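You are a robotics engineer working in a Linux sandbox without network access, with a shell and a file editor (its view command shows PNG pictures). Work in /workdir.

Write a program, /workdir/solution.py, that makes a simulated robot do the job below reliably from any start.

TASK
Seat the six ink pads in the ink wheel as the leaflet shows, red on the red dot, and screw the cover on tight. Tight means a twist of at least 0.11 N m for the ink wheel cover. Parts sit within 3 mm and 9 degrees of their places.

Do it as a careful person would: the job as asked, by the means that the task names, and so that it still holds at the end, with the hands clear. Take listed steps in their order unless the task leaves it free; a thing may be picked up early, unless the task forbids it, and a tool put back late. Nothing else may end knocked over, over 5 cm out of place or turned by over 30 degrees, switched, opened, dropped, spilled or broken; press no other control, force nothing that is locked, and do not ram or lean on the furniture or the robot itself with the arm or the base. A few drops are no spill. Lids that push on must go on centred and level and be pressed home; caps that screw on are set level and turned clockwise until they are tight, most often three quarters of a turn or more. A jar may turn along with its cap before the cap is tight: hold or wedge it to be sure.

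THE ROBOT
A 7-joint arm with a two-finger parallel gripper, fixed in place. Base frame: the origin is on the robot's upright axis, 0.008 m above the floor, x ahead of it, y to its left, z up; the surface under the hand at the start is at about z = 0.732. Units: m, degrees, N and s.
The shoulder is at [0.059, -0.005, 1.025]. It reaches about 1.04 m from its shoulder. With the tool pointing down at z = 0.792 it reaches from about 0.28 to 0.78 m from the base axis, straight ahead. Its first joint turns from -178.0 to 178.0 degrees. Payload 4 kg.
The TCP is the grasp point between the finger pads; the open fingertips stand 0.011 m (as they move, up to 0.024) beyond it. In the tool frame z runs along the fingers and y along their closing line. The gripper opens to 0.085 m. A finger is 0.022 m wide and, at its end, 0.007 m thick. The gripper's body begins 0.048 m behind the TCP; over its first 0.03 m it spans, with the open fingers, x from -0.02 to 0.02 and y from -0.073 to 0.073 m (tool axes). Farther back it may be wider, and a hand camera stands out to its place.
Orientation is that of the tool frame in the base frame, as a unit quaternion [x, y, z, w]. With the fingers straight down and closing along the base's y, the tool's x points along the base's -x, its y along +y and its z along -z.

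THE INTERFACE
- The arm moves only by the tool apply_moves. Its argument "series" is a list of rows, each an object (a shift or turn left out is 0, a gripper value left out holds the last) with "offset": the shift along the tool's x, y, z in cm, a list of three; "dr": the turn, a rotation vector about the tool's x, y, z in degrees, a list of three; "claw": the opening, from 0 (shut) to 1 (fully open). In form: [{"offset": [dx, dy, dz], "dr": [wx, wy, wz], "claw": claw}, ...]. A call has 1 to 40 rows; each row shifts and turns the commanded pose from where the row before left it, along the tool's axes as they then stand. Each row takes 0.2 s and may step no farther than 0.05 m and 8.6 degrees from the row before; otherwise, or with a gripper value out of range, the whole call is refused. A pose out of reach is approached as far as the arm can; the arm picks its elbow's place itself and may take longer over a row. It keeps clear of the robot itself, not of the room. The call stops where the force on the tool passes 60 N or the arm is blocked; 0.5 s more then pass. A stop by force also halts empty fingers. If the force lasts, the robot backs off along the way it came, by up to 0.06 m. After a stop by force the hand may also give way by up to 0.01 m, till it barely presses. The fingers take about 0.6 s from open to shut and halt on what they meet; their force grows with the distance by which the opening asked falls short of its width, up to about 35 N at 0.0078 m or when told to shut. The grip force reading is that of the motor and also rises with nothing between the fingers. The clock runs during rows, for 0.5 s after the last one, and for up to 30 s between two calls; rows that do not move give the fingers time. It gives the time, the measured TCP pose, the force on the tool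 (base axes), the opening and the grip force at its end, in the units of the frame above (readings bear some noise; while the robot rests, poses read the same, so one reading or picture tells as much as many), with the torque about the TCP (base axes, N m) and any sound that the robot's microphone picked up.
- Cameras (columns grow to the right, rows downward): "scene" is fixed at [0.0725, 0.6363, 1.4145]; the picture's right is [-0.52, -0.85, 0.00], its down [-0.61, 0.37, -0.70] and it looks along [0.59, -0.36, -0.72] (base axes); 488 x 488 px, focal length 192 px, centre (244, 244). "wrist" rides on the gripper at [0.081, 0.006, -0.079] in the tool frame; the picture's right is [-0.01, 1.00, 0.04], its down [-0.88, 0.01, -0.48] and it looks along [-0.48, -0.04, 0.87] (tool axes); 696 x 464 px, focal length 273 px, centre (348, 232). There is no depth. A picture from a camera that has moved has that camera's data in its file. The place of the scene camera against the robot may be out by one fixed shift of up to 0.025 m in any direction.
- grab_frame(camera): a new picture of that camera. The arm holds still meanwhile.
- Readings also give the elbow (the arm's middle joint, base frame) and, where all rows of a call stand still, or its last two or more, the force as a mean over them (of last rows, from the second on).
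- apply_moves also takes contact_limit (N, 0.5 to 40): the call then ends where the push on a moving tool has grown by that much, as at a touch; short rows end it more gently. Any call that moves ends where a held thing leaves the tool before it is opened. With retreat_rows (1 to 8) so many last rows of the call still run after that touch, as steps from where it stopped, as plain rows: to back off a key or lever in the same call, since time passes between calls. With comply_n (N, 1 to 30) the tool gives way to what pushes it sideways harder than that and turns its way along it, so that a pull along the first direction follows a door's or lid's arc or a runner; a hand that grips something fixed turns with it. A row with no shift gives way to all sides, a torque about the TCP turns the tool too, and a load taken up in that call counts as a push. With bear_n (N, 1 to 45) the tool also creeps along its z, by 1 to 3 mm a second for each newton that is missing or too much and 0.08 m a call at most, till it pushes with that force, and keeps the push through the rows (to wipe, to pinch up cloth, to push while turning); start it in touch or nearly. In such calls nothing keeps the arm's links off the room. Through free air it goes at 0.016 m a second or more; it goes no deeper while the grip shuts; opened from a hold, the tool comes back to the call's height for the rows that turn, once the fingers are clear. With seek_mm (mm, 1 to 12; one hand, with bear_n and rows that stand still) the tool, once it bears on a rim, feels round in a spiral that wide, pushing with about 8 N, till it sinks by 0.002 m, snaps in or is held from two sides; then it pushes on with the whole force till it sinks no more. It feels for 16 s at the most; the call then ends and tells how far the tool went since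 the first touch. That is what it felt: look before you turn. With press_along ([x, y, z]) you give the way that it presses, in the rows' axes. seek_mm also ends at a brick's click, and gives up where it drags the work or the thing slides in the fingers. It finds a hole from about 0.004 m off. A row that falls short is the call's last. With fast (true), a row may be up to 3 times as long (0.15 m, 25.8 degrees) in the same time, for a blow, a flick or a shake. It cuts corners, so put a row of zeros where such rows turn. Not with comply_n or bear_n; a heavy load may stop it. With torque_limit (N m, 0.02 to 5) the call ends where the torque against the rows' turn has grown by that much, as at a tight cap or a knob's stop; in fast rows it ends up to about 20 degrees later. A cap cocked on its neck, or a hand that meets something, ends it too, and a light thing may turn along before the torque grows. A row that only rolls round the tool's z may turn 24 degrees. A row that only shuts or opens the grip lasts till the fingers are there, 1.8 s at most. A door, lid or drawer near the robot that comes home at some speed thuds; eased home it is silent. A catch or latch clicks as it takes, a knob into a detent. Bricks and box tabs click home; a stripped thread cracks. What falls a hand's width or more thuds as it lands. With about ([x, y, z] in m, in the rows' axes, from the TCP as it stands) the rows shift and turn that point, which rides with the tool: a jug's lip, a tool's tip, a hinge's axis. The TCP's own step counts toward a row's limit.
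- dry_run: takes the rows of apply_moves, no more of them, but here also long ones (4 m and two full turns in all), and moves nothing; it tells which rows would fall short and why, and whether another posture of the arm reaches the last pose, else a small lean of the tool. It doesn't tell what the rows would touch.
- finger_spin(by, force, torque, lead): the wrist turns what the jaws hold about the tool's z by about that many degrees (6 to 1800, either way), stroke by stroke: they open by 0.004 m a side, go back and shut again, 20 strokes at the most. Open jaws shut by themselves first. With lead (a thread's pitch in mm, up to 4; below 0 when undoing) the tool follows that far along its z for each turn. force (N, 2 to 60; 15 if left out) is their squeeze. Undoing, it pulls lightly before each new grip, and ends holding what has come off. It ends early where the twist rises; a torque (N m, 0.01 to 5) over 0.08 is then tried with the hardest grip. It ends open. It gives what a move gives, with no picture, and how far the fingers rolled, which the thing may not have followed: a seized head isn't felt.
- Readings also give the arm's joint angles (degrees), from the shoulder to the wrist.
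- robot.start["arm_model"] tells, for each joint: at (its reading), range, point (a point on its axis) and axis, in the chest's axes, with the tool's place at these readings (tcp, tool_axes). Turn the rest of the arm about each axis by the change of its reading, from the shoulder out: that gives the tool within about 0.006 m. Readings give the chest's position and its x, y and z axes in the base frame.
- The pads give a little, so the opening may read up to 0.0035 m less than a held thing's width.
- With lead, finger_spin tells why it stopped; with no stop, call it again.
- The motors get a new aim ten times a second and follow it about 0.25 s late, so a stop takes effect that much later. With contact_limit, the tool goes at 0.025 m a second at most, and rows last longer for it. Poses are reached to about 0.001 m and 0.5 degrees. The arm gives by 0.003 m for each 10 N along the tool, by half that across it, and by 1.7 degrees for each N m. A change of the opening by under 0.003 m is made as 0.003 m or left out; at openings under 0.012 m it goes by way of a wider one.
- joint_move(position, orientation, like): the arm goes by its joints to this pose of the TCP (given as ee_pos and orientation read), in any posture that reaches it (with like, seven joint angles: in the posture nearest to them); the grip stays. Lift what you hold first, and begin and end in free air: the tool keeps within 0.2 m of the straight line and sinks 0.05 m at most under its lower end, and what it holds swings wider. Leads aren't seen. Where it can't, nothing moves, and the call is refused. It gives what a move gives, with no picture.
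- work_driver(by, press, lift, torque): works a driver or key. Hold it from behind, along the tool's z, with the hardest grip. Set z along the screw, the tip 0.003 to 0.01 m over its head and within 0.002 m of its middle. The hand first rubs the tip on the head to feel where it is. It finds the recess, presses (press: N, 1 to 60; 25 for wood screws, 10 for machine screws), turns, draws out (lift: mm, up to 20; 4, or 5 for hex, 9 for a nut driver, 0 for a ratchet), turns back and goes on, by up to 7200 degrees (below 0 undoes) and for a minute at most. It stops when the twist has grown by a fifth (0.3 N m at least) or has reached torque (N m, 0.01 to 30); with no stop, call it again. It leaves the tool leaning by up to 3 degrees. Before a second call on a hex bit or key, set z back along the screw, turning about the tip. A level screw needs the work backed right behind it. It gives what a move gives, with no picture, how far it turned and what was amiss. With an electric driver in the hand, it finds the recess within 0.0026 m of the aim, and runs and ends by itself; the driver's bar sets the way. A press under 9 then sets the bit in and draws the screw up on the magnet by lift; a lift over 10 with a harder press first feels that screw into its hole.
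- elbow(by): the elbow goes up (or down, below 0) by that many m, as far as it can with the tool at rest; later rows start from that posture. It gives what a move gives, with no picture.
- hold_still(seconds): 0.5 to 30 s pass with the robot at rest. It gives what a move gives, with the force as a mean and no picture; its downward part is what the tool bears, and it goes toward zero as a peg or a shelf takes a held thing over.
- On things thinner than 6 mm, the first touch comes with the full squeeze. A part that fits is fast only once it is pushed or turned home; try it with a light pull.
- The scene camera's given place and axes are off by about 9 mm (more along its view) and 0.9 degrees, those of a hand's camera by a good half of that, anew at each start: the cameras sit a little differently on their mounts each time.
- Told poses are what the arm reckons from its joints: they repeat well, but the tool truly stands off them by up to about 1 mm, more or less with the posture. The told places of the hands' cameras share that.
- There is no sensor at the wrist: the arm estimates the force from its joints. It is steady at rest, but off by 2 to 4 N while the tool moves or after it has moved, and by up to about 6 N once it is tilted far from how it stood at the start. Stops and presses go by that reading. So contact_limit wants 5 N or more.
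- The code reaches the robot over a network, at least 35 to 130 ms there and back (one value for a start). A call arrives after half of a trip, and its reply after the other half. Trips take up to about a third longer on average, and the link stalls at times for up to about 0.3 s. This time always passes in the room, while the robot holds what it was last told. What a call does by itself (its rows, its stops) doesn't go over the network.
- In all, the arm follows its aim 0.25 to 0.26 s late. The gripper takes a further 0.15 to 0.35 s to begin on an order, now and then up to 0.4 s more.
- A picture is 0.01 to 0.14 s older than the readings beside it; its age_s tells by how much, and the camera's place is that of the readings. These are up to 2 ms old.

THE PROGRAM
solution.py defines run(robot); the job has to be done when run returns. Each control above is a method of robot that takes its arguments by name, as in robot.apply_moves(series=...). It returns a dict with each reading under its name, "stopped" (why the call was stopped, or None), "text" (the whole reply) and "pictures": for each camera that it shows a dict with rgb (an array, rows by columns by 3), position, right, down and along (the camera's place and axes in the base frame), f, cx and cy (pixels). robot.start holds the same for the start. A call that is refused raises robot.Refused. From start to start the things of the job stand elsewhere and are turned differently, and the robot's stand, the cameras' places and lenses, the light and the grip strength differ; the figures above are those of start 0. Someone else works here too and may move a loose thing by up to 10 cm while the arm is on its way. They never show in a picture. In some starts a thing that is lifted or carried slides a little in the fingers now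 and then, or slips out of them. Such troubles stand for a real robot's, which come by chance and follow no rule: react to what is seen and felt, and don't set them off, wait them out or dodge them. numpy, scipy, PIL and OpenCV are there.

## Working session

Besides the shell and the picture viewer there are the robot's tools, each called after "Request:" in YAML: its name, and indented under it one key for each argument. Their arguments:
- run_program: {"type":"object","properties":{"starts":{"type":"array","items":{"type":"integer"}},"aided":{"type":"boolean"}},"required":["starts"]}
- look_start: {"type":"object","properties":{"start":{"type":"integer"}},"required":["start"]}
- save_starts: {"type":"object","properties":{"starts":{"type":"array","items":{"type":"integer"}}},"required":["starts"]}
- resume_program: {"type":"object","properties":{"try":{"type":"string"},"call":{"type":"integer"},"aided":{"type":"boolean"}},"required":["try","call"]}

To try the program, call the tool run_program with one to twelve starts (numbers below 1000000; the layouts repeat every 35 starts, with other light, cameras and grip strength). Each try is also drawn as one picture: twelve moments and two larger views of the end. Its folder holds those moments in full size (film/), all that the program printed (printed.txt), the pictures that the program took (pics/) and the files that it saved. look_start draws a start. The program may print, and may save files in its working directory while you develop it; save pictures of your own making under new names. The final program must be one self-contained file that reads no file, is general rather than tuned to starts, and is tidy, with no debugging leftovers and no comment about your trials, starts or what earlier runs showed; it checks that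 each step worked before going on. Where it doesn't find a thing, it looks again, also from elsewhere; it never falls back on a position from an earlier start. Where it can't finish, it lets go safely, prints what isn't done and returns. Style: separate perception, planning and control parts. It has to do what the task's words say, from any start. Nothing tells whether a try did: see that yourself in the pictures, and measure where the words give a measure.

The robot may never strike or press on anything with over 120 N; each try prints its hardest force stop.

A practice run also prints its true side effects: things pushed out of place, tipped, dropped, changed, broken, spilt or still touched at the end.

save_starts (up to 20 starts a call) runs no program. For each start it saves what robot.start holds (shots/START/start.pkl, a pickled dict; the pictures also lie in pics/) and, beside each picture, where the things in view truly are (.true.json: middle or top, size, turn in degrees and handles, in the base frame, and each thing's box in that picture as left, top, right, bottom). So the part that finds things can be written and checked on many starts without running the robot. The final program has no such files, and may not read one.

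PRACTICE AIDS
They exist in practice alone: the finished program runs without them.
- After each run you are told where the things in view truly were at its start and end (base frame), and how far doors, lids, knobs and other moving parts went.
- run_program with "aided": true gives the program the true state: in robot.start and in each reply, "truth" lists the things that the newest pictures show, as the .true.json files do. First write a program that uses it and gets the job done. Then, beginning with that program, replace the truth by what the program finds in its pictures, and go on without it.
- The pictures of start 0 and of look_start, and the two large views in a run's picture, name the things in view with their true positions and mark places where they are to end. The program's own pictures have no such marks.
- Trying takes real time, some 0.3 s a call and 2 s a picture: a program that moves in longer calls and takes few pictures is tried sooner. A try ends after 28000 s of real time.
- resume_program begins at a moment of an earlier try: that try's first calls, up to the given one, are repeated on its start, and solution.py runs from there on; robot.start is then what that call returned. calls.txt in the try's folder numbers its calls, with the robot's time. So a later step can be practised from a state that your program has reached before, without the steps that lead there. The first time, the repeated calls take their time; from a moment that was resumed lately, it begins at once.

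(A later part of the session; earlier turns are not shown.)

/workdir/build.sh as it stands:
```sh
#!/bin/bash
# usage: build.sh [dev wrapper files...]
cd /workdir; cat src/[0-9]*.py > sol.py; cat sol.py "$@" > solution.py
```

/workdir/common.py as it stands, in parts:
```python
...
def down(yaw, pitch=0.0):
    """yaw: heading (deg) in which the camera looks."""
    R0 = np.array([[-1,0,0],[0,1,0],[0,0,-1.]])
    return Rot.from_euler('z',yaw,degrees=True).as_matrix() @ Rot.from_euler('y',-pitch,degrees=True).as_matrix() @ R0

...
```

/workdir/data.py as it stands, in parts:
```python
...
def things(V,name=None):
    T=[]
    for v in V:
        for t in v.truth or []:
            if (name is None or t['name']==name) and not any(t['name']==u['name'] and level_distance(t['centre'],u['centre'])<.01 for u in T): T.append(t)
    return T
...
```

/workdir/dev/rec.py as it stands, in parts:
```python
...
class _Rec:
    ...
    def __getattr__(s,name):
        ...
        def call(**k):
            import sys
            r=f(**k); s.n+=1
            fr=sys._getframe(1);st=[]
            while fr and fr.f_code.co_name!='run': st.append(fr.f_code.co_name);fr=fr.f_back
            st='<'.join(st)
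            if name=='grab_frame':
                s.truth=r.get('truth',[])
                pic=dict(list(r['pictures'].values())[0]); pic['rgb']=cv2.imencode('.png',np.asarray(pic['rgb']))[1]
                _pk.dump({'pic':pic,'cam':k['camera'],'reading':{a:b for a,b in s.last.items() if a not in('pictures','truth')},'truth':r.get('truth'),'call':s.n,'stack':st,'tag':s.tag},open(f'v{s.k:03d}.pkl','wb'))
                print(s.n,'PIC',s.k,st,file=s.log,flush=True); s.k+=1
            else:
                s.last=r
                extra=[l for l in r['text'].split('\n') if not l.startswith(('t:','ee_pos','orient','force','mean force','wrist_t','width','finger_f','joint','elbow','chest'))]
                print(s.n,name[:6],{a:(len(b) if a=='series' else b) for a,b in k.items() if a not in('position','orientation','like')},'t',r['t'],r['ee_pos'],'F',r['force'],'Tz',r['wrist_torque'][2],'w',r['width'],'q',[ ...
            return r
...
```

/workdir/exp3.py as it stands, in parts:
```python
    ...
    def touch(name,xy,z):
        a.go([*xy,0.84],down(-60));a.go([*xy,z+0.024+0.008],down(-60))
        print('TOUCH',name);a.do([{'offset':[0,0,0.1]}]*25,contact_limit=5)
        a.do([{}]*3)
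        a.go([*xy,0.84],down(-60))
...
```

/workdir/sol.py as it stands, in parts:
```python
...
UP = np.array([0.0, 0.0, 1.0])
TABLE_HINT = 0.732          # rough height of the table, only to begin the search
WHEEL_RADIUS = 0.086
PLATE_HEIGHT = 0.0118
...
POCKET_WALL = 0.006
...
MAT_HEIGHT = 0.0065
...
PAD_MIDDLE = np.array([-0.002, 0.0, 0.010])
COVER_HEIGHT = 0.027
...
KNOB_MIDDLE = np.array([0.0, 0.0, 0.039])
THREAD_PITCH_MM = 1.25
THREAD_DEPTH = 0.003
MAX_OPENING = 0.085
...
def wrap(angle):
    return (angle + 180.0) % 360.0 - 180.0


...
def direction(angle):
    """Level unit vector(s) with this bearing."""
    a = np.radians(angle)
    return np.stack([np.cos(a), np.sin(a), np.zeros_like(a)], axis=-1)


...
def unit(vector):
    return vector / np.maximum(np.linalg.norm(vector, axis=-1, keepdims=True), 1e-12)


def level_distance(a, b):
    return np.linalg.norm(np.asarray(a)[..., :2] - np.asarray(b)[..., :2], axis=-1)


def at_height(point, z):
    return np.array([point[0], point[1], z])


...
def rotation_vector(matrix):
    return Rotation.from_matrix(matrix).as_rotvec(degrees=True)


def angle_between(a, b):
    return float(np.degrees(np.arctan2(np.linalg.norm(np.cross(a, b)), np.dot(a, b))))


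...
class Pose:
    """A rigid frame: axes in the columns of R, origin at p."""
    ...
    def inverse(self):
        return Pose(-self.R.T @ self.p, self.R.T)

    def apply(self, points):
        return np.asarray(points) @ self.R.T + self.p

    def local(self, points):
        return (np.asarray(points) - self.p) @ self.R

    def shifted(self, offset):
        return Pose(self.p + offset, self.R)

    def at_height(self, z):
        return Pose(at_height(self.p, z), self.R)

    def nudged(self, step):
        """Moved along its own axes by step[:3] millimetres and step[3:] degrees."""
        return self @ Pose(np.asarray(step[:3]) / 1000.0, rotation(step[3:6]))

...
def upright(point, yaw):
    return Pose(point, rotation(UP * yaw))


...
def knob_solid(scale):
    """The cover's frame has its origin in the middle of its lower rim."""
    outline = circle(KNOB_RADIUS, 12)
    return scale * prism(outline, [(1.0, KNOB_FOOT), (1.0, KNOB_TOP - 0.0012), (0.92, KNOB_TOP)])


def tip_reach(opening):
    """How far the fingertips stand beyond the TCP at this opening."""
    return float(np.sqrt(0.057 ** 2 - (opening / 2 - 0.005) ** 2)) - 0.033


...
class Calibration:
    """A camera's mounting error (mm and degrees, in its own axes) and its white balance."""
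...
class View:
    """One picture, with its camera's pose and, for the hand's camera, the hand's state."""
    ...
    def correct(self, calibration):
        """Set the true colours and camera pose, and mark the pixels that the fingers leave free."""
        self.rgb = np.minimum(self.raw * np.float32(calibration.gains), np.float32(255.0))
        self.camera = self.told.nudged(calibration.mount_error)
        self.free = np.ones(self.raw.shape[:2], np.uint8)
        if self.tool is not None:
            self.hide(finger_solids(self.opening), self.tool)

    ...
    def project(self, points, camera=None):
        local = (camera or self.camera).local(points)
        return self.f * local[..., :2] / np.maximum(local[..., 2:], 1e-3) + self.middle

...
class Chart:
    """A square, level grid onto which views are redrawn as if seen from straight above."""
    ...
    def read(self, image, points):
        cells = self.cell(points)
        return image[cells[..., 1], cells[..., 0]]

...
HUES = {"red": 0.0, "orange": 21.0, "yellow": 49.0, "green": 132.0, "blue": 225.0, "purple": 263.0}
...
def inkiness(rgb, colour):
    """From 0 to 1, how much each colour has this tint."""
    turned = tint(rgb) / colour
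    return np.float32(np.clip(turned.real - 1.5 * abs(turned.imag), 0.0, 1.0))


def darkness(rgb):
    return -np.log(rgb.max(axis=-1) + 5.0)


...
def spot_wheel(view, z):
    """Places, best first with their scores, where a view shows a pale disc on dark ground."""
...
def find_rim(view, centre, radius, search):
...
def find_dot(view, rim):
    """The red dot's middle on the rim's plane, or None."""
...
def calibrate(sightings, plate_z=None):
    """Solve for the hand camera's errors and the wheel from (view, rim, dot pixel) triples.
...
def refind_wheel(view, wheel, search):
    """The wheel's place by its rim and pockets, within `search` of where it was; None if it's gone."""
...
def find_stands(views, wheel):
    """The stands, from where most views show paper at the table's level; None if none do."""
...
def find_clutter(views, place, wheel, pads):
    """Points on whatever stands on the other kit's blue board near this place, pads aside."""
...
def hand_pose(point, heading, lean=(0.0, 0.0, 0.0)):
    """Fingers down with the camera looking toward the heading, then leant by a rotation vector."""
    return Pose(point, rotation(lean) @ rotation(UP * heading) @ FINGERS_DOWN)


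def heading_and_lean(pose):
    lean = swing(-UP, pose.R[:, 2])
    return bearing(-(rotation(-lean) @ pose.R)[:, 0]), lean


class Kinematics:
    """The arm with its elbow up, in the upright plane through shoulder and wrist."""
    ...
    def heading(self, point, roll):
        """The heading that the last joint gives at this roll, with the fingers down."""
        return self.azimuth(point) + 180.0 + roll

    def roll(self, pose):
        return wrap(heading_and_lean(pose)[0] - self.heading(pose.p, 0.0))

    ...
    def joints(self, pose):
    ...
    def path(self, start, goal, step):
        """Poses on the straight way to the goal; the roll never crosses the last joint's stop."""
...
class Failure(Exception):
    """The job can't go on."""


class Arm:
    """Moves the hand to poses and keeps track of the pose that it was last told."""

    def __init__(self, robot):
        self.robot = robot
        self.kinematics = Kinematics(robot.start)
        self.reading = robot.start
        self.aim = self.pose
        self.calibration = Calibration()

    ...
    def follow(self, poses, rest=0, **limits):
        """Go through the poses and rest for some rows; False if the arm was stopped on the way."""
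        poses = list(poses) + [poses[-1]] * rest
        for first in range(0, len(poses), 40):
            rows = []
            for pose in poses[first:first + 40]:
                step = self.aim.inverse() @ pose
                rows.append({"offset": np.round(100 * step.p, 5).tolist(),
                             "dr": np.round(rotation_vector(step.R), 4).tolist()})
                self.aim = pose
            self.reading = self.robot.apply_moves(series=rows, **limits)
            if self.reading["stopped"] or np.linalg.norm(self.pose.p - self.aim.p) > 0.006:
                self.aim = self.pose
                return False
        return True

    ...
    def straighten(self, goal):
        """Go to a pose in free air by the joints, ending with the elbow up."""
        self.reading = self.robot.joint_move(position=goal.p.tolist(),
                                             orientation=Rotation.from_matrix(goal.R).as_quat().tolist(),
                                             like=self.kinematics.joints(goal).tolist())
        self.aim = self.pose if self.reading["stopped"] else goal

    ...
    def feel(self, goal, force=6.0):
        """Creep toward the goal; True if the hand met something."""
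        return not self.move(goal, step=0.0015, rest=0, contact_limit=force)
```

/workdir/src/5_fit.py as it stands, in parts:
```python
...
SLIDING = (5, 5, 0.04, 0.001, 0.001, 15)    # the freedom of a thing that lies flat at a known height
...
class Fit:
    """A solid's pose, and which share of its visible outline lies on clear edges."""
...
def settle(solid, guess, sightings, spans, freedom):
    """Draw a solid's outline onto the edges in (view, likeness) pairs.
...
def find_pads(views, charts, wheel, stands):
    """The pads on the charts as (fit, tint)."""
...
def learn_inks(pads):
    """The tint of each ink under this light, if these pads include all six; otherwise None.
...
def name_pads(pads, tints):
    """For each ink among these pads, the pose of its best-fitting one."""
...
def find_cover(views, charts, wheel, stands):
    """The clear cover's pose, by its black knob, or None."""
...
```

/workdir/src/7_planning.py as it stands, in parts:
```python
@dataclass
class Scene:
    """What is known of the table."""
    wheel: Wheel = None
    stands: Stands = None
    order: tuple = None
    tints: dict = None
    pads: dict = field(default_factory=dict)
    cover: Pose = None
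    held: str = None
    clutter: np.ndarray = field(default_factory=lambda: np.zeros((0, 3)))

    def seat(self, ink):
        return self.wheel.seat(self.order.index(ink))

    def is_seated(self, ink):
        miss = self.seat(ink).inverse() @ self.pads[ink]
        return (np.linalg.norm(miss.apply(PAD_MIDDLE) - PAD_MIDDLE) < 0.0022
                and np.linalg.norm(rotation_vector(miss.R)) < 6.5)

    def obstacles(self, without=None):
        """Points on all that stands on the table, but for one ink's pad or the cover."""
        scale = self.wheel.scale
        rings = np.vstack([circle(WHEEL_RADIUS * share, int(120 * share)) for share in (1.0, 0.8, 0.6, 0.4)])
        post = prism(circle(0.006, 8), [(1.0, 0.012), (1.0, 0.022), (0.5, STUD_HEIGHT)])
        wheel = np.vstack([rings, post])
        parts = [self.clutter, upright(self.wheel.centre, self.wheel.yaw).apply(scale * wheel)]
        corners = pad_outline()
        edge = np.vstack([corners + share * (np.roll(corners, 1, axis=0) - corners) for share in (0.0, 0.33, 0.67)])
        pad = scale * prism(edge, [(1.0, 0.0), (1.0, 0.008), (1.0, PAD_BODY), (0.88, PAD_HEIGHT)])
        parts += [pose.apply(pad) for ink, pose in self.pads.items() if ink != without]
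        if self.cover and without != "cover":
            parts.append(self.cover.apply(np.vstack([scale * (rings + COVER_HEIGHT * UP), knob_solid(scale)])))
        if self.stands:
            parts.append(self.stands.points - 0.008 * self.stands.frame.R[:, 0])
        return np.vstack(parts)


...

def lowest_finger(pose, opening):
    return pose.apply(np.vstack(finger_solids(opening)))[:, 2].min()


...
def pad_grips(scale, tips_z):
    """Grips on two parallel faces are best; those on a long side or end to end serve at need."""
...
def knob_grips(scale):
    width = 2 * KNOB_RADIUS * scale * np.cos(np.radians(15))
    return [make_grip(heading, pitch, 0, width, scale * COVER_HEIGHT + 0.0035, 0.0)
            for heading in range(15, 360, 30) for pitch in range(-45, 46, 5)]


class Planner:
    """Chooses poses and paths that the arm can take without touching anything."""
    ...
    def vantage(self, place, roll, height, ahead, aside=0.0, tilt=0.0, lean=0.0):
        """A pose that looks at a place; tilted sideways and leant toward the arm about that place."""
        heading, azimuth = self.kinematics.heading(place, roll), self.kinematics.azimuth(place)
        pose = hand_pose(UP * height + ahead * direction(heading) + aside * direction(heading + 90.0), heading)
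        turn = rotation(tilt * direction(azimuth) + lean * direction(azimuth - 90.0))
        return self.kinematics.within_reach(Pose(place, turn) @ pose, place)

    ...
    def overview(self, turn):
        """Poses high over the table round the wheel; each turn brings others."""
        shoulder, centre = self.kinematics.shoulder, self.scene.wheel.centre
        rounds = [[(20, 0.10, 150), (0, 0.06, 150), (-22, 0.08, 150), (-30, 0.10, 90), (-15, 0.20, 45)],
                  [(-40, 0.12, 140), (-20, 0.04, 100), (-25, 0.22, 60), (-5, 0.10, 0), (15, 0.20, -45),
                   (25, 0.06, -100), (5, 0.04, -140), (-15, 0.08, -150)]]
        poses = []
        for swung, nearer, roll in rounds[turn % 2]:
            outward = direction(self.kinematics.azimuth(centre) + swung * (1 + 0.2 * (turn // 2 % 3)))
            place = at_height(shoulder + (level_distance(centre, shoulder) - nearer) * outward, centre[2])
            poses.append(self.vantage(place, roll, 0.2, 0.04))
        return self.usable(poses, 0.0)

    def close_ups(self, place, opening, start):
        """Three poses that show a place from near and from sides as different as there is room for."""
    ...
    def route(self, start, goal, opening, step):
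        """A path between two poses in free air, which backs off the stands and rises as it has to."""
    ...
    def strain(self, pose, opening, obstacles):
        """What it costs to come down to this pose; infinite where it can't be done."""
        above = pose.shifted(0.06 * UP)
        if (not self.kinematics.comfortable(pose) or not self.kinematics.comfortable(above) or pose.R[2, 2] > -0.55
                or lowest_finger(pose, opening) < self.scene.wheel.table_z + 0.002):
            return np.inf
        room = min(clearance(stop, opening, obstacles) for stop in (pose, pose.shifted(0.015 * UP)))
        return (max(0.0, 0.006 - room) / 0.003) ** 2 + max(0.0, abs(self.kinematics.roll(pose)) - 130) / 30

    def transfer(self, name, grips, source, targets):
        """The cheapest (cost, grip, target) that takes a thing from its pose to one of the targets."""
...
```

```bash
cd /workdir && python - <<'E'
p='src/7_planning.py';s=open(p).read()
s=s.replace("[[(20, 0.10, 150), (0, 0.06, 150),","[[(18, 0.04, 90), (14, 0.08, 130), (0, 0.06, 150),")
s=s.replace('''    pads: dict = field(default_factory=dict)
    cover: Pose = None
''','''    poses: dict = field(default_factory=dict)     # of each ink's pad and of the cover
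''').replace("self.pads[ink]","self.poses[ink]")
old=s[s.index("        parts += [pose.apply(pad) for ink"):s.index("        if self.stands:")]
s=s.replace(old,'''        cover = np.vstack([scale * (rings + COVER_HEIGHT * UP), knob_solid(scale)])
        parts += [pose.apply(cover if name == COVER else pad) for name, pose in self.poses.items() if name != without]
''')
s=s.replace('''    def seat(self, ink):''','''    def solid(self, name):
        return (knob_solid if name == COVER else pad_solid)(self.wheel.scale)

    def likeness(self, name, view):
        return darkness(view.rgb) if name == COVER else inkiness(view.rgb, self.tints[name])

    def middle(self, name):
        return self.poses[name].apply(self.wheel.scale * (KNOB_MIDDLE if name == COVER else PAD_MIDDLE))

    def seat(self, ink):''').replace('''@dataclass
class Scene:''','''COVER = "cover"


@dataclass
class Scene:''')
s=s.replace('''def lowest_finger(''','''def way_up(pose):
    """The steepest way in which the fingers can slide off what stands between them."""
    return unit(UP - pose.R[2, 1] * pose.R[:, 1])


def lowest_finger(''').replace("pose.shifted(0.015 * UP)","pose.shifted(0.015 * way_up(pose))")
open(p,'w').write(s)
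p='src/5_fit.py';s=open(p).read()
s+='''def fit_held(view, likeness, solid, pose, along, deep, pitch):
    """Refine the pose of a solid between the fingers, where it can only slide and pitch this much."""
    pivot = Pose(pose.apply(solid.mean(axis=0)), view.tool.R)
    fit = settle(pivot.local(pose.apply(solid)), pivot, [(view, likeness)], (5, 3, 2, 1, 1),
                 (along, 0.3, deep, 0.01, pitch, 0.5))
    return Fit(fit.pose @ pivot.inverse() @ pose, fit.support)


'''
open(p,'w').write(s)
E
cat > src/8_arm.py <<'E'
# =====================================================================================
# Control
# =====================================================================================

class Failure(Exception):
    """The job can't go on."""


class Setback(Exception):
    """A step went wrong, but can be tried again."""


class Arm:
    """Moves the hand to poses and keeps track of the pose that it was last told."""

    def __init__(self, robot):
        self.robot = robot
        self.kinematics = Kinematics(robot.start)
        self.reading = robot.start
        self.aim = self.pose
        self.calibration = Calibration()

    @property
    def pose(self):
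        return Pose(self.reading["ee_pos"], Rotation.from_quat(self.reading["orientation"]).as_matrix())

    @property
    def opening(self):
        return self.reading["width"]

    @property
    def twist(self):
        """The torque against a clockwise turn, seen from above."""
        return self.reading["wrist_torque"][2]

    def look(self):
        picture = self.robot.grab_frame(camera="wrist")["pictures"]["wrist"]
        return View(picture, self.pose, self.opening, self.calibration)

    def follow(self, poses, rest=0, **limits):
        """Go through the poses and rest for some rows; False if the arm was stopped on the way."""
        poses = list(poses) + [poses[-1]] * rest
        for first in range(0, len(poses), 40):
            rows = []
            for pose in poses[first:first + 40]:
                step = self.aim.inverse() @ pose
                rows.append({"offset": np.round(100 * step.p, 5).tolist(),
                             "dr": np.round(rotation_vector(step.R), 4).tolist()})
                self.aim = pose
            self.reading = self.robot.apply_moves(series=rows, **limits)
            if self.reading["stopped"] or np.linalg.norm(self.pose.p - self.aim.p) > 0.006:
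                self.aim = self.pose
                return False
        return True

    def move(self, goal, step=0.01, rest=1, **limits):
        if not self.follow(self.kinematics.path(self.aim, goal, step), rest, **limits):
            raise Setback(self.reading["stopped"] or "the arm fell short")

    def feel(self, goal, force=6.0):
        """Creep toward the goal; True if the hand met something."""
        return not self.follow(self.kinematics.path(self.aim, goal, 0.0015), contact_limit=force)

    def straighten(self, goal):
        """Go to a pose in free air by the joints, ending with the elbow up."""
        self.reading = self.robot.joint_move(position=goal.p.tolist(),
                                             orientation=Rotation.from_matrix(goal.R).as_quat().tolist(),
                                             like=self.kinematics.joints(goal).tolist())
        self.aim = self.pose if self.reading["stopped"] else goal

    def grip(self, opening):
        self.reading = self.robot.apply_moves(series=[{"claw": min(1.0, float(opening) / MAX_OPENING)}])

    def spin(self, degrees, torque):
        """Screw what stands between the fingers down; True once the twist has risen to the torque."""
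        self.reading = self.robot.finger_spin(by=degrees, force=30, torque=torque, lead=THREAD_PITCH_MM)
        self.aim = self.pose
        return bool(self.reading["stopped"])


class Worker:
    """The arm, with what it takes to get about over the table."""

    def __init__(self, arm, scene):
        self.arm, self.scene = arm, scene
        self.kinematics = arm.kinematics
        self.planner = Planner(arm.kinematics, scene)

    def travel(self, goal, step=0.035, rest=1):
        if not self.arm.follow(self.planner.route(self.arm.aim, goal, self.arm.opening, step), rest):
            raise Setback(self.arm.reading["stopped"] or "the arm fell short")

    def rise(self):
        """Lift the empty hand clear of all that stands on the table."""
        aim = self.arm.aim
        lift = self.scene.wheel.mat_z + 0.072 - lowest_finger(aim, self.arm.opening)
        if lift > 0:
            self.arm.move(aim.shifted(lift * way_up(aim) / way_up(aim)[2]), rest=2)


class Scout(Worker):
    """Takes the hand's camera round and keeps the scene up to date."""

    LOOKING_OPENING = 0.065
    # Roll, height, ahead, aside and tilt of the views that pin down the camera and the wheel.
    HIGH_VIEWS = [(135, 0.22, 0.0, -0.1), (45, 0.22, 0.06, 0.06), (-45, 0.22, 0.03, 0.1), (-135, 0.22, -0.05)]
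    LOW_VIEWS = [(-120, 0.1, 0.03, 0.07), (-60, 0.12, 0.03, 0.0, -20), (0, 0.1, 0.04, -0.05),
                 (60, 0.12, 0.03, 0.0, 20), (120, 0.1, 0.03, -0.07)]

    def __init__(self, arm, scene):
        super().__init__(arm, scene)
        self.overview = []
        self.turns = itertools.count()

    def look_from(self, pose):
        self.travel(pose, rest=2)
        return self.arm.look()

    def seek_wheel(self):
        """Turn to where the wheel seems to be, or else all round, till the hand's camera has it."""
        z = TABLE_HINT + MAT_HEIGHT + PLATE_HEIGHT + 0.006
        room = View(self.arm.robot.grab_frame(camera="scene")["pictures"]["scene"])
        hints = sorted(spot_wheel(room, z) + spot_wheel(self.arm.look(), z), key=lambda hint: -hint[0])
        for azimuth in [self.kinematics.azimuth(place) for _, place in hints] + [0, -50, -100, 50, 100]:
            point = at_height(self.kinematics.shoulder + 0.45 * direction(azimuth), z + 0.3)
            self.arm.straighten(hand_pose(point, self.kinematics.heading(point, 120)))
            view = self.arm.look()
            for _, place in spot_wheel(view, z):
                rim = find_rim(view, place, WHEEL_RADIUS, 0.022)
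                if rim and find_dot(view, rim) is not None:
                    return rim.centre
        raise Failure("the ink wheel was not found")

    def sight_wheel(self, centre, views):
        sightings = []
        for settings in views:
            view = self.look_from(self.planner.vantage(centre, *settings))
            self.overview.append(view)
            for guess in [centre] + [place for _, place in spot_wheel(view, centre[2])]:
                rim = find_rim(view, guess, WHEEL_RADIUS, 0.022)
                dot = rim and find_dot(view, rim)
                if dot is not None and level_distance(rim.centre, centre) < 0.05:
                    sightings.append((view, rim, view.project(dot)))
                    break
        if len(sightings) < 3:
            raise Setback("the wheel is not where it was")
        return sightings

    def touch_plate(self, wheel):
        """The plate's height, by a light touch in the nearest pocket."""
        spot = min((wheel.seat(slot).p for slot in range(1, 6)), key=np.linalg.norm)
        floor = hand_pose(spot + tip_reach(0.0) * UP, self.kinematics.heading(spot, 120))
        self.travel(floor.shifted(0.06 * UP))
        self.arm.move(floor.shifted(0.01 * UP), step=0.005, contact_limit=10)
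        touched = self.arm.feel(floor.shifted(-0.008 * UP), force=5)
        z = self.arm.pose.p[2] - tip_reach(0.0)
        self.arm.move(floor.shifted(0.09 * UP), step=0.02)
        if not touched or abs(z - wheel.centre[2]) > 0.004:
            raise Setback("the wheel's plate is not where it was seen")
        return z

    def measure_wheel(self):
        """Calibrate the hand's camera on the wheel, and the wheel by the camera and a touch."""
        def solve(plate_z=None):
            calibration, wheel, misfit = calibrate(sightings, plate_z)
            if misfit > 1.3:
                raise Setback("the views of the wheel disagree")
            return calibration, wheel

        self.arm.grip(0.0)
        self.overview = []
        sightings = self.sight_wheel(self.seek_wheel(), self.HIGH_VIEWS)
        self.arm.calibration, wheel = solve()
        sightings += self.sight_wheel(wheel.centre, self.LOW_VIEWS)
        self.arm.calibration, self.scene.wheel = solve(self.touch_plate(solve()[1]))
        for view in self.overview:
            view.correct(self.arm.calibration)

    def look_over(self):
        self.arm.grip(0.0)
        return [self.look_from(pose) for pose in self.planner.overview(next(self.turns))]

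    def charts(self, name, place, half, everywhere):
        """Charts at the height of the thing's middle: on the table and, if asked, on other things."""
        wheel = self.scene.wheel
        z = wheel.mat_z + wheel.scale * (0.036 if name == COVER else 0.009)
        rises = (0.0, 0.014, 0.028) if everywhere else (0.0,)
        return [Chart(at_height(place, z + rise), half, 0.003 if half > 0.2 else 0.002) for rise in rises]

    def identify(self, name, views, charts):
        """Poses, by name, of the cover or else of all pads on these charts."""
        scene = self.scene
        if name == COVER:
            pose = find_cover(views, charts, scene.wheel, scene.stands)
            return {COVER: pose} if pose else {}
        pads = find_pads(views, charts, scene.wheel, scene.stands)
        scene.tints = scene.tints or learn_inks(pads)
        return name_pads(pads, scene.tints) if scene.tints else {}

    def take_stock(self):
        """Read the leaflet and find its stand, the six pads and the cover."""
        scene = self.scene
        scene.stands = find_stands(self.overview, scene.wheel)
        views = list(self.overview)
        for _ in range(5):
            fresh = self.look_over()
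            self.overview += fresh
            scene.stands = find_stands(self.overview, scene.wheel)
            readings = Counter(filter(None, map(read_leaflet, self.overview)))
            if readings and max(readings.values()) >= max(2, 0.7 * sum(readings.values())):
                scene.order = max(readings, key=readings.get)
            for name in ("red", COVER) if scene.stands else ():
                scene.poses.update(self.identify(name, views + fresh, self.charts(name, scene.wheel.centre, 0.55, False)))
            if scene.order and len(scene.poses) == len(HUES) + 1:
                return
            views = fresh
        raise Failure("the leaflet could not be read" if scene.order is None else "not all parts were found")

    def search(self, name):
        """Look over the whole table for a thing that isn't where it was."""
        views = []
        for _ in range(3):
            views += self.look_over()
            found = self.identify(name, views, self.charts(name, self.scene.wheel.centre, 0.6, True))
            self.scene.poses.update(found)
            if name in found:
                return
        raise Failure(f"the {name} part is nowhere to be seen")

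    def is_there(self, name, view):
        """Whether the view shows the thing just where the scene has it."""
        scene = self.scene
        fit = settle(scene.solid(name), scene.poses[name], [(view, scene.likeness(name, view))], (2, 1), SLIDING)
        return fit.support > 0.55 and np.linalg.norm(fit.pose.p - scene.poses[name].p) < 0.0015

    def locate(self, name):
        """Find a thing's exact pose, and what stands round it, from close by."""
        scene = self.scene
        for _ in range(5):
            place = scene.middle(name)
            self.arm.grip(self.LOOKING_OPENING)
            views = [self.look_from(pose) for pose in self.planner.close_ups(place, self.LOOKING_OPENING, self.arm.aim)]
            found = self.identify(name, views, self.charts(name, place, 0.15, True)) if views else {}
            scene.poses.update(found)
            if name not in found:
                self.search(name)
            elif level_distance(scene.middle(name), place) < 0.02 and self.is_there(name, views[-1]):
                pads = [pose for other, pose in scene.poses.items() if other != COVER]
                scene.clutter = find_clutter(self.overview + views, place, scene.wheel, pads)
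                return
        raise Setback(f"the {name} part could not be made out")

    def wheel_is_there(self, view):
        """Follow the wheel by this view; False if it has gone too far for that."""
        wheel = refind_wheel(view, self.scene.wheel, 0.008)
        if wheel and (level_distance(wheel.centre, self.scene.wheel.centre) > 0.0007
                      or abs(wheel.yaw - self.scene.wheel.yaw) > 0.9):
            self.scene.wheel = wheel
        return wheel is not None


class Hand(Worker):
    """Picks things up, carries them and sets them down."""

    def __init__(self, arm, scene, scout):
        super().__init__(arm, scene)
        self.scout = scout
        self.grip = None

    def carrying_pose(self, thing, hold):
        """The tool's pose that holds a thing above this pose, clear of the stud and the knob."""
        return thing.at_height(self.scene.wheel.mat_z + 0.061) @ hold

    def pick(self, name, grip):
        arm, scene = self.arm, self.scene
        goal = scene.poses[name] @ grip.reach
        self.travel(goal.shifted((scene.wheel.mat_z + 0.072 - lowest_finger(goal, grip.opening)) * way_up(goal)))
        arm.grip(grip.opening)
        arm.move(goal.shifted(0.035 * way_up(goal)), rest=2)
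        if not self.scout.is_there(name, arm.look()):
            raise Setback(f"the {name} part has been moved")
        arm.follow(self.kinematics.path(arm.aim, goal, 0.003), rest=1, contact_limit=8)
        if np.linalg.norm(arm.pose.p - goal.p) > 0.003:
            raise Setback("the fingers met something")
        arm.grip(0.0)
        scene.held, self.grip = name, grip
        if abs(arm.opening - grip.width) > 0.004:
            raise Setback(f"the fingers missed the {name} part")
        miss = goal.local(arm.pose.p) * (1, 0, 1)
        self.grip = replace(grip, hold=grip.hold @ Pose(miss))
        self.check_hold(arm.look(), resting=True)

    def check_hold(self, view, resting=False):
        """See how the thing sits between the fingers now."""
        scene, name = self.scene, self.scene.held
        sight = view, scene.likeness(name, view), scene.solid(name), view.tool @ self.grip.hold.inverse()
        steady = fit_held(*sight, along=0.5 if resting else 0.15, deep=0.05, pitch=0.05)
        slid = fit_held(*sight, along=1.0, deep=2.0, pitch=3.0)
        fit = slid if slid.support > steady.support + 0.15 else steady
        if fit.support < 0.4 or self.arm.opening < self.grip.width - 0.004:
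            raise Setback(f"the {name} part is not held as it should be")
        self.grip = replace(self.grip, hold=fit.pose.inverse() @ view.tool)

    def carry(self, target):
        """Lift what is held and bring it high over the target."""
        self.arm.move(self.carrying_pose(self.arm.aim @ self.grip.hold.inverse(), self.grip.hold), rest=0)
        self.travel(self.carrying_pose(target, self.grip.hold), step=0.025, rest=2)

    def lower(self, target, heights):
        """Lower what is held, in steps that steer it true, till it bears; how far it is still up."""
        arm, goal, drift = self.arm, target @ self.grip.hold, np.zeros(3)
        for height in heights:
            arm.move(goal.shifted(height * UP - drift), step=0.004, contact_limit=10)
            drift += 0.7 * (arm.pose.p - goal.p) * (1, 1, 0)
        arm.feel(goal.shifted(-0.005 * UP - drift))
        return arm.pose.p[2] - goal.p[2]

    def release(self):
        """Open the fingers just enough and draw them off."""
        if self.scene.held:
            self.scene.poses[self.scene.held] = self.arm.pose @ self.grip.hold.inverse()
            self.arm.grip(self.grip.opening)
            self.scene.held = None
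        self.rise()

    def let_go(self):
        """After a setback: set down whatever is still held, and lift the hand clear."""
        scene = self.scene
        if scene.held and self.arm.opening > 0.015:
            thing = self.arm.aim @ self.grip.hold.inverse()
            self.arm.feel(thing.at_height(scene.wheel.table_z - 0.004) @ self.grip.hold)
        name = scene.held
        self.release()
        if name:
            pose = scene.poses[name]
            scene.poses[name] = pose.at_height(min(pose.p[2], scene.wheel.centre[2]))


E
cat > src/9_job.py <<'E'
# =====================================================================================
# The job
# =====================================================================================

class Job:
    def __init__(self, robot):
        self.arm, self.scene = Arm(robot), Scene()
        self.planner = Planner(self.arm.kinematics, self.scene)
        self.scout = Scout(self.arm, self.scene)
        self.hand = Hand(self.arm, self.scene, self.scout)

    def persist(self, what, step, tries):
        """Repeat a step till it reports that its aim is met."""
        for _ in range(tries):
            try:
                if step():
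                    return
            except Setback as setback:
                print(f"{what}: {setback}; trying again")
                if self.scene.wheel:
                    self.hand.let_go()
        raise Failure(f"{what} did not succeed")

    def seat_pad(self, ink):
        arm, scene, hand = self.arm, self.scene, self.hand
        self.scout.locate(ink)
        if scene.is_seated(ink):
            return True
        grips = pad_grips(scene.wheel.scale, POCKET_WALL * scene.wheel.scale + 0.0018)
        _, grip, _ = self.planner.transfer(ink, grips, scene.poses[ink], [scene.seat(ink)])
        if grip is None:
            raise Failure("no grip")
        hand.pick(ink, grip)
        hand.carry(scene.seat(ink))
        arm.move((scene.seat(ink) @ hand.grip.hold).shifted(0.034 * UP), rest=2)
        view = arm.look()
        hand.check_hold(view)
        if not self.scout.wheel_is_there(view):
            print("wheel not seen")
        goal = scene.seat(ink) @ hand.grip.hold
        along = unit(np.cross(goal.R[:, 1], UP))
        gap = hand.lower(scene.seat(ink), (0.02, 0.011))
        for shift in (1, -1):
            if gap > 0.003:
                gap = hand.lower(scene.seat(ink).shifted(0.0014 * shift * along), (gap + 0.003,))
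        hand.release()
        scene.poses[ink] = scene.seat(ink)
        return self.scout.is_there(ink, arm.look())

    def cover_gap(self):
        """How far the cover is from being screwed down; None if it isn't on the stud."""
        cover, centre = self.scene.poses[COVER], self.scene.wheel.centre
        gap = cover.p[2] - centre[2]
        on = level_distance(self.scene.middle(COVER), centre) < 0.002 and gap < THREAD_DEPTH + 0.0025 and cover.tilt < 6
        return gap if on else None

    def set_cover(self):
        arm, scene, hand = self.arm, self.scene, self.hand
        self.scout.locate(COVER)
        if self.cover_gap() is not None:
            return True
        targets = [upright(scene.wheel.centre + THREAD_DEPTH * UP, yaw) for yaw in range(0, 360, 30)]
        _, grip, target = self.planner.transfer(COVER, knob_grips(scene.wheel.scale), scene.poses[COVER], targets)
        hand.pick(COVER, grip)
        hand.carry(target)
        view = arm.look()
        hand.check_hold(view)
        if not self.scout.wheel_is_there(view):
            print("wheel not seen")
        gap = hand.lower(upright(scene.wheel.centre + THREAD_DEPTH * UP, target.yaw), (0.03, 0.02, 0.011))
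        hand.release()
        return False

    def tighten(self):
        arm, scene = self.arm, self.scene
        scale, kinematics = scene.wheel.scale, self.arm.kinematics
        cover = upright(at_height(scene.wheel.centre, scene.poses[COVER].p[2]), scene.poses[COVER].yaw)
        grip = min((grip for grip in knob_grips(scale) if grip.cost == 0), key=lambda grip: abs(kinematics.roll(cover @ grip.hold) - 30))
        goal = cover @ grip.hold
        self.hand.travel(goal.shifted(0.04 * UP))
        arm.grip(grip.opening)
        arm.move(goal, step=0.004, contact_limit=8)
        for _ in range(3):
            if arm.spin(1000, 0.2):
                break
        arm.grip(0.0)
        for _ in range(12):
            arm.follow([arm.aim.nudged((0, 0, 0, 0, 0, 1.0))], rest=1)
            if arm.twist > 0.3:
                break
        arm.grip(grip.opening + 0.006)
        self.hand.rise()
        self.scout.locate(COVER)
        return True

    def work(self):
        self.persist("measuring the wheel", lambda: self.scout.measure_wheel() or True, 4)
        self.persist("finding the parts", lambda: self.scout.take_stock() or True, 3)
        for ink in self.scene.order:
            self.persist(f"seating the {ink} pad", lambda: self.seat_pad(ink), 8)
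        self.persist("setting the cover on", self.set_cover, 6)
        self.persist("tightening the cover", self.tighten, 3)


def run(robot):
    job = Job(robot)
    try:
        job.work()
    except (Failure, Setback, robot.Refused) as trouble:
        print(f"Not finished: {trouble}.")
E
cat > dev/trace.py <<'E'
_run=run
def run(robot):
    import traceback,sys
    np.set_printoptions(precision=2,suppress=True,linewidth=200)
    R=_Rec(robot);G=globals();LOG=open('log.txt','w')
    def log(*a): print(R.n,'v%d'%(R.k-1),*a,file=LOG,flush=True)
    _p=print
    G['print']=lambda *a,**k:(_p(*a,**k),None if 'file' in k else log('>>',*a))
    def hook(cls,name,post,pre=None):
        f=G[name] if cls is None else getattr(cls,name)
        def g(*a,**k):
            if pre: pre(*a,**k)
            r=f(*a,**k)
            try: post(r,*a,**k)
            except Exception: log('HOOK',name,traceback.format_exc()[-200:])
            return r
        if cls is None: G[name]=g
        else: setattr(cls,name,g)
    def rel(a,b):
        d=a.inverse()@b;return np.r_[1000*d.p,rotation_vector(d.R)].round(1)
    def dump(s):
        sc=s.scene;w=sc.wheel;c=s.arm.calibration
        return ((c.mount_error,c.gains),w.centre,w.yaw,w.scale)
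    def truth(sc,name):
        p=sc.poses[name].apply(sc.wheel.scale*np.array((0,0,.0233) if name==COVER else (-.0055,0,.01)))
        T=[t for t in R.truth or [] if t['name']==('ink wheel cover' if name==COVER else 'petal ink pad')]
        if not T: return ''
        t=min(T,key=lambda t:level_distance(t['centre'],p));return 'ERR %s yaw %.0f true tilt %d'%((1000*(p-t['centre'])).round(1),wrap(sc.poses[name].yaw-t['yaw']-90) if name!=COVER else t['yaw'],t['tilt'])
    hook(Scout,'measure_wheel',lambda r,s:(_pk.dump(dump(s),open('cal.pkl','wb')),log('wheel',(1000*s.scene.wheel.centre).round(1),'%.1f %.3f'%(s.scene.wheel.yaw,s.scene.wheel.scale))))
    hook(Scout,'take_stock',lambda r,s:(_pk.dump((s.scene.order,s.scene.tints),open('stock.pkl','wb')),log('stock',s.scene.order,[int(np.angle(t,deg=True)) for t in s.scene.tints.values()])))
    hook(Scout,'locate',lambda r,s,n:log('locate',n,(1000*(s.scene.poses[n].p-s.scene.wheel.mat_z*UP)).round(1),'tilt %.0f'%s.scene.poses[n].tilt,truth(s.scene,n)),lambda s,n:setattr(R,'tag',n))
    hook(Scout,'search',lambda r,s,n:log('SEARCH',n))
    last={}
    hook(None,'settle',lambda r,solid,guess,*a,**k:last.update(fit=r,guess=guess))
    hook(Scout,'is_there',lambda r,s,n,v,*a,**k:log(' there' if r else ' NOT THERE',n,'%.2f'%last['fit'].support,rel(last['guess'],last['fit'].pose)))
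    hook(None,'refind_wheel',lambda r,v,w,s:log(' rim',r and ((1000*(r.centre-w.centre))[:2].round(1),round(float(r.yaw-w.yaw),1))))
    def held(r,view,l,solid,pose,**k):
        piv=Pose(pose.apply(solid.mean(0)),view.tool.R);log('  held','%.2f'%r.support,rel(piv,r.pose@pose.inverse()@piv),'w %.1f'%(1000*view.opening))
        _pk.dump((pose.p,pose.R,r.pose.p,r.pose.R),open('held%03d.pkl'%(R.k-1),'wb'))
    hook(None,'fit_held',held)
    hook(Planner,'transfer',lambda r,s,n,g,src,t:log(' plan','%.1f'%r[0],r[1] and 'head %.0f pitch %.0f cost %.1f roll %.0f->%.0f'%(heading_and_lean(r[1].hold)[0],angle_between(r[1].hold.R[:,2],-UP),r[1].cost,s.kinematics.roll(src@r[1].reach),s.kinematics.roll(r[2]@r[1].hold))))
    hook(Hand,'lower',lambda r,s,t,*a,**k:log(' lower gap %.1f'%(1000*r),rel(t@s.grip.hold,s.arm.pose),s.arm.reading['force']))
    try: _run(R)
    except Exception: G['print']('CRASH',traceback.format_exc()[-700:])
    R.tag='end'
    R.grab_frame(camera='wrist');R.grab_frame(camera='scene')
E
./build.sh dev/rec.py dev/trace.py; python -c "import solution"
```

```text
(no output)
```

Request:
run_program:
  starts: [0,2,8]
  aided: true

```text
start 0: the program ran to its end; ended at 16 s after 7 calls; force stops 0; side effects: none; picture: runs/012_start0/film.png
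truly, at the start (base frame, m): ink wheel base middle [0.625, 0.204, 0.761], turned -95.0 degrees; petal ink pad middle [0.701, 0.07, 0.749], turned -165.0 degrees; petal ink pad middle [0.507, 0.257, 0.749], turned -43.0 degrees; petal ink pad middle [0.448, 0.086, 0.742], turned -82.0 degrees; petal ink pad middle [0.587, 0.047, 0.749], turned -55.0 degrees; petal ink pad middle [0.6, -0.01, 0.749], turned 82.0 degrees; ink wheel cover middle [0.621, 0.403, 0.763], turned 91.0 degrees; type holder middle [0.525, -0.316, 0.755], turned -95.0 degrees; letter t block middle [0.493, -0.136, 0.754], turned -86.0 degrees; heart block middle [0.55, -0.141, 0.754], turned -98.0 degrees; project board middle [0.567, -0.32, 0.735], turned -95.0 degrees; clamp frame middle [0.639, -0.326, 0.754], turned -95.0 degrees; letter y block middle [0.607, -0.146, 0.754], turned -89.0 degrees; letter o block middle [0.498, -0.083, 0.754], turned -91.0 degrees; frame rest middle [0.639, -0.326, 0.744], turned -95.0 degrees; letter k block middle [0.555, -0.088, 0.754], turned -102.0 degrees
truly, at the end (base frame, m): ink wheel base middle [0.625, 0.204, 0.761], turned -95.0 degrees; petal ink pad middle [0.701, 0.07, 0.749], turned -165.0 degrees; petal ink pad middle [0.507, 0.257, 0.749], turned -43.0 degrees; petal ink pad middle [0.448, 0.086, 0.742], turned -82.0 degrees; petal ink pad middle [0.587, 0.047, 0.749], turned -55.0 degrees; petal ink pad middle [0.6, -0.01, 0.749], turned 82.0 degrees; ink wheel cover middle [0.621, 0.403, 0.763], turned 91.0 degrees; project board middle [0.619, 0.239, 0.735], turned -95.0 degrees; letter o block middle [0.498, -0.083, 0.754], turned -91.0 degrees; letter k block middle [0.555, -0.088, 0.754], turned -102.0 degrees; letter e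 block middle [0.612, -0.094, 0.754], turned -93.0 degrees; letter t block middle [0.493, -0.136, 0.754], turned -86.0 degrees; heart block middle [0.55, -0.141, 0.754], turned -98.0 degrees
CRASH y", line 1277, in sight_wheel
    view = self.look_from(self.planner.vantage(centre, *settings))
  File "solution.py", line 1256, in look_from
    self.travel(pose, rest=2)
    ~~~~~~~~~~~^^^^^^^^^^^^^^
  File "solution.py", line 1230, in travel
    if not self.arm.follow(self.planner.route(self.arm.aim, goal, self.arm.opening, step), rest):
                           ~~~~~~~~~~~~~~~~~~^^^^^^^^^^^^^^^^^^^^^^^^^^^^^^^^^^^^^^^^^^^^
  File "solution.py", line 1104, in route
    obstacles = self.scene.obstacles(without=self.scene.held)
  File "solution.py", line 972, in obstacles
    scale = self.wheel.scale
            ^^^^^^^^^^^^^^^^
AttributeError: 'NoneType' object has no attribute 'scale'

start 2: the program ran to its end; ended at 9 s after 7 calls; force stops 0; side effects: none; picture: runs/012_start2/film.png
truly, at the start (base frame, m): ink wheel base middle [0.658, 0.098, 0.766], turned -90.0 degrees; petal ink pad middle [0.619, -0.188, 0.752], turned -175.0 degrees; petal ink pad middle [0.471, 0.108, 0.748], turned -78.0 degrees; petal ink pad middle [0.424, -0.067, 0.748], turned 103.0 degrees; petal ink pad middle [0.668, -0.146, 0.755], turned 3.0 degrees; petal ink pad middle [0.602, -0.031, 0.755], turned 153.0 degrees; ink wheel cover middle [0.685, 0.332, 0.767], turned 131.0 degrees; letter o block middle [0.528, -0.225, 0.761], turned -93.0 degrees; letter k block middle [0.584, -0.232, 0.761], turned -104.0 degrees; letter t block middle [0.522, -0.276, 0.761], turned -88.0 degrees; project board middle [0.656, 0.097, 0.742], turned -97.0 degrees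; letter e block middle [0.64, -0.238, 0.761], turned -95.0 degrees; heart block middle [0.578, -0.283, 0.761], turned -100.0 degrees; letter y block middle [0.634, -0.29, 0.761], turned -91.0 degrees
truly, at the end (base frame, m): ink wheel base middle [0.658, 0.098, 0.766], turned -90.0 degrees; petal ink pad middle [0.619, -0.188, 0.752], turned -175.0 degrees; petal ink pad middle [0.471, 0.108, 0.748], turned -78.0 degrees; petal ink pad middle [0.424, -0.067, 0.748], turned 103.0 degrees; petal ink pad middle [0.668, -0.146, 0.755], turned 3.0 degrees; petal ink pad middle [0.602, -0.031, 0.755], turned 153.0 degrees; ink wheel cover middle [0.685, 0.332, 0.767], turned 131.0 degrees; project board middle [0.656, 0.097, 0.742], turned -97.0 degrees; letter o block middle [0.528, -0.225, 0.761], turned -93.0 degrees; letter k block middle [0.584, -0.232, 0.761], turned -104.0 degrees; letter e block middle [0.64, -0.238, 0.761], turned -95.0 degrees
CRASH y", line 1277, in sight_wheel
    view = self.look_from(self.planner.vantage(centre, *settings))
  File "solution.py", line 1256, in look_from
    self.travel(pose, rest=2)
    ~~~~~~~~~~~^^^^^^^^^^^^^^
  File "solution.py", line 1230, in travel
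    if not self.arm.follow(self.planner.route(self.arm.aim, goal, self.arm.opening, step), rest):
                           ~~~~~~~~~~~~~~~~~~^^^^^^^^^^^^^^^^^^^^^^^^^^^^^^^^^^^^^^^^^^^^
  File "solution.py", line 1104, in route
    obstacles = self.scene.obstacles(without=self.scene.held)
  File "solution.py", line 972, in obstacles
    scale = self.wheel.scale
            ^^^^^^^^^^^^^^^^
AttributeError: 'NoneType' object has no attribute 'scale'

start 8: the program ran to its end; ended at 17 s after 7 calls; force stops 0; side effects: none; picture: runs/012_start8/film.png
truly, at the start (base frame, m): ink wheel base middle [0.678, 0.222, 0.771], turned -93.0 degrees; petal ink pad middle [0.802, 0.092, 0.752], turned 164.0 degrees; petal ink pad middle [0.721, -0.115, 0.759], turned 118.0 degrees; petal ink pad middle [0.499, 0.036, 0.754], turned -143.0 degrees; petal ink pad middle [0.654, 0.025, 0.759], turned 126.0 degrees; petal ink pad middle [0.751, -0.037, 0.759], turned -148.0 degrees; petal ink pad middle [0.589, -0.033, 0.759], turned 139.0 degrees; ink wheel cover middle [0.746, 0.397, 0.772], turned -94.0 degrees; letter t block middle [0.532, -0.181, 0.764], turned -84.0 degrees; letter o block middle [0.536, -0.127, 0.764], turned -89.0 degrees; heart block middle [0.591, -0.184, 0.764], turned -96.0 degrees; letter k block middle [0.594, -0.131, 0.764], turned -100.0 degrees; letter y block middle [0.649, -0.188, 0.764], turned -87.0 degrees; letter e block middle [0.652, -0.134, 0.764], turned -91.0 degrees; type holder middle [0.57, -0.363, 0.766], turned -93.0 degrees; project board middle [0.614, -0.366, 0.745], turned -93.0 degrees
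truly, at the end (base frame, m): ink wheel base middle [0.678, 0.222, 0.771], turned -93.0 degrees; petal ink pad middle [0.802, 0.092, 0.752], turned 164.0 degrees; petal ink pad middle [0.721, -0.115, 0.759], turned 118.0 degrees; petal ink pad middle [0.499, 0.036, 0.754], turned -143.0 degrees; petal ink pad middle [0.654, 0.025, 0.759], turned 126.0 degrees; petal ink pad middle [0.751, -0.037, 0.759], turned -148.0 degrees; petal ink pad middle [0.589, -0.033, 0.759], turned 139.0 degrees; ink wheel cover middle [0.746, 0.397, 0.772], turned -94.0 degrees; project board middle [0.665, 0.206, 0.745], turned -97.0 degrees; letter o block middle [0.536, -0.127, 0.764], turned -89.0 degrees; letter k block middle [0.594, -0.131, 0.764], turned -100.0 degrees; letter e block middle [0.652, -0.134, 0.764], turned -91.0 degrees; letter t block middle [0.532, -0.181, 0.764], turned -84.0 degrees; heart block middle [0.591, -0.184, 0.764], turned -96.0 degrees
CRASH y", line 1277, in sight_wheel
    view = self.look_from(self.planner.vantage(centre, *settings))
  File "solution.py", line 1256, in look_from
    self.travel(pose, rest=2)
    ~~~~~~~~~~~^^^^^^^^^^^^^^
  File "solution.py", line 1230, in travel
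    if not self.arm.follow(self.planner.route(self.arm.aim, goal, self.arm.opening, step), rest):
                           ~~~~~~~~~~~~~~~~~~^^^^^^^^^^^^^^^^^^^^^^^^^^^^^^^^^^^^^^^^^^^^
  File "solution.py", line 1104, in route
    obstacles = self.scene.obstacles(without=self.scene.held)
  File "solution.py", line 972, in obstacles
    scale = self.wheel.scale
            ^^^^^^^^^^^^^^^^
AttributeError: 'NoneType' object has no attribute 'scale'
```

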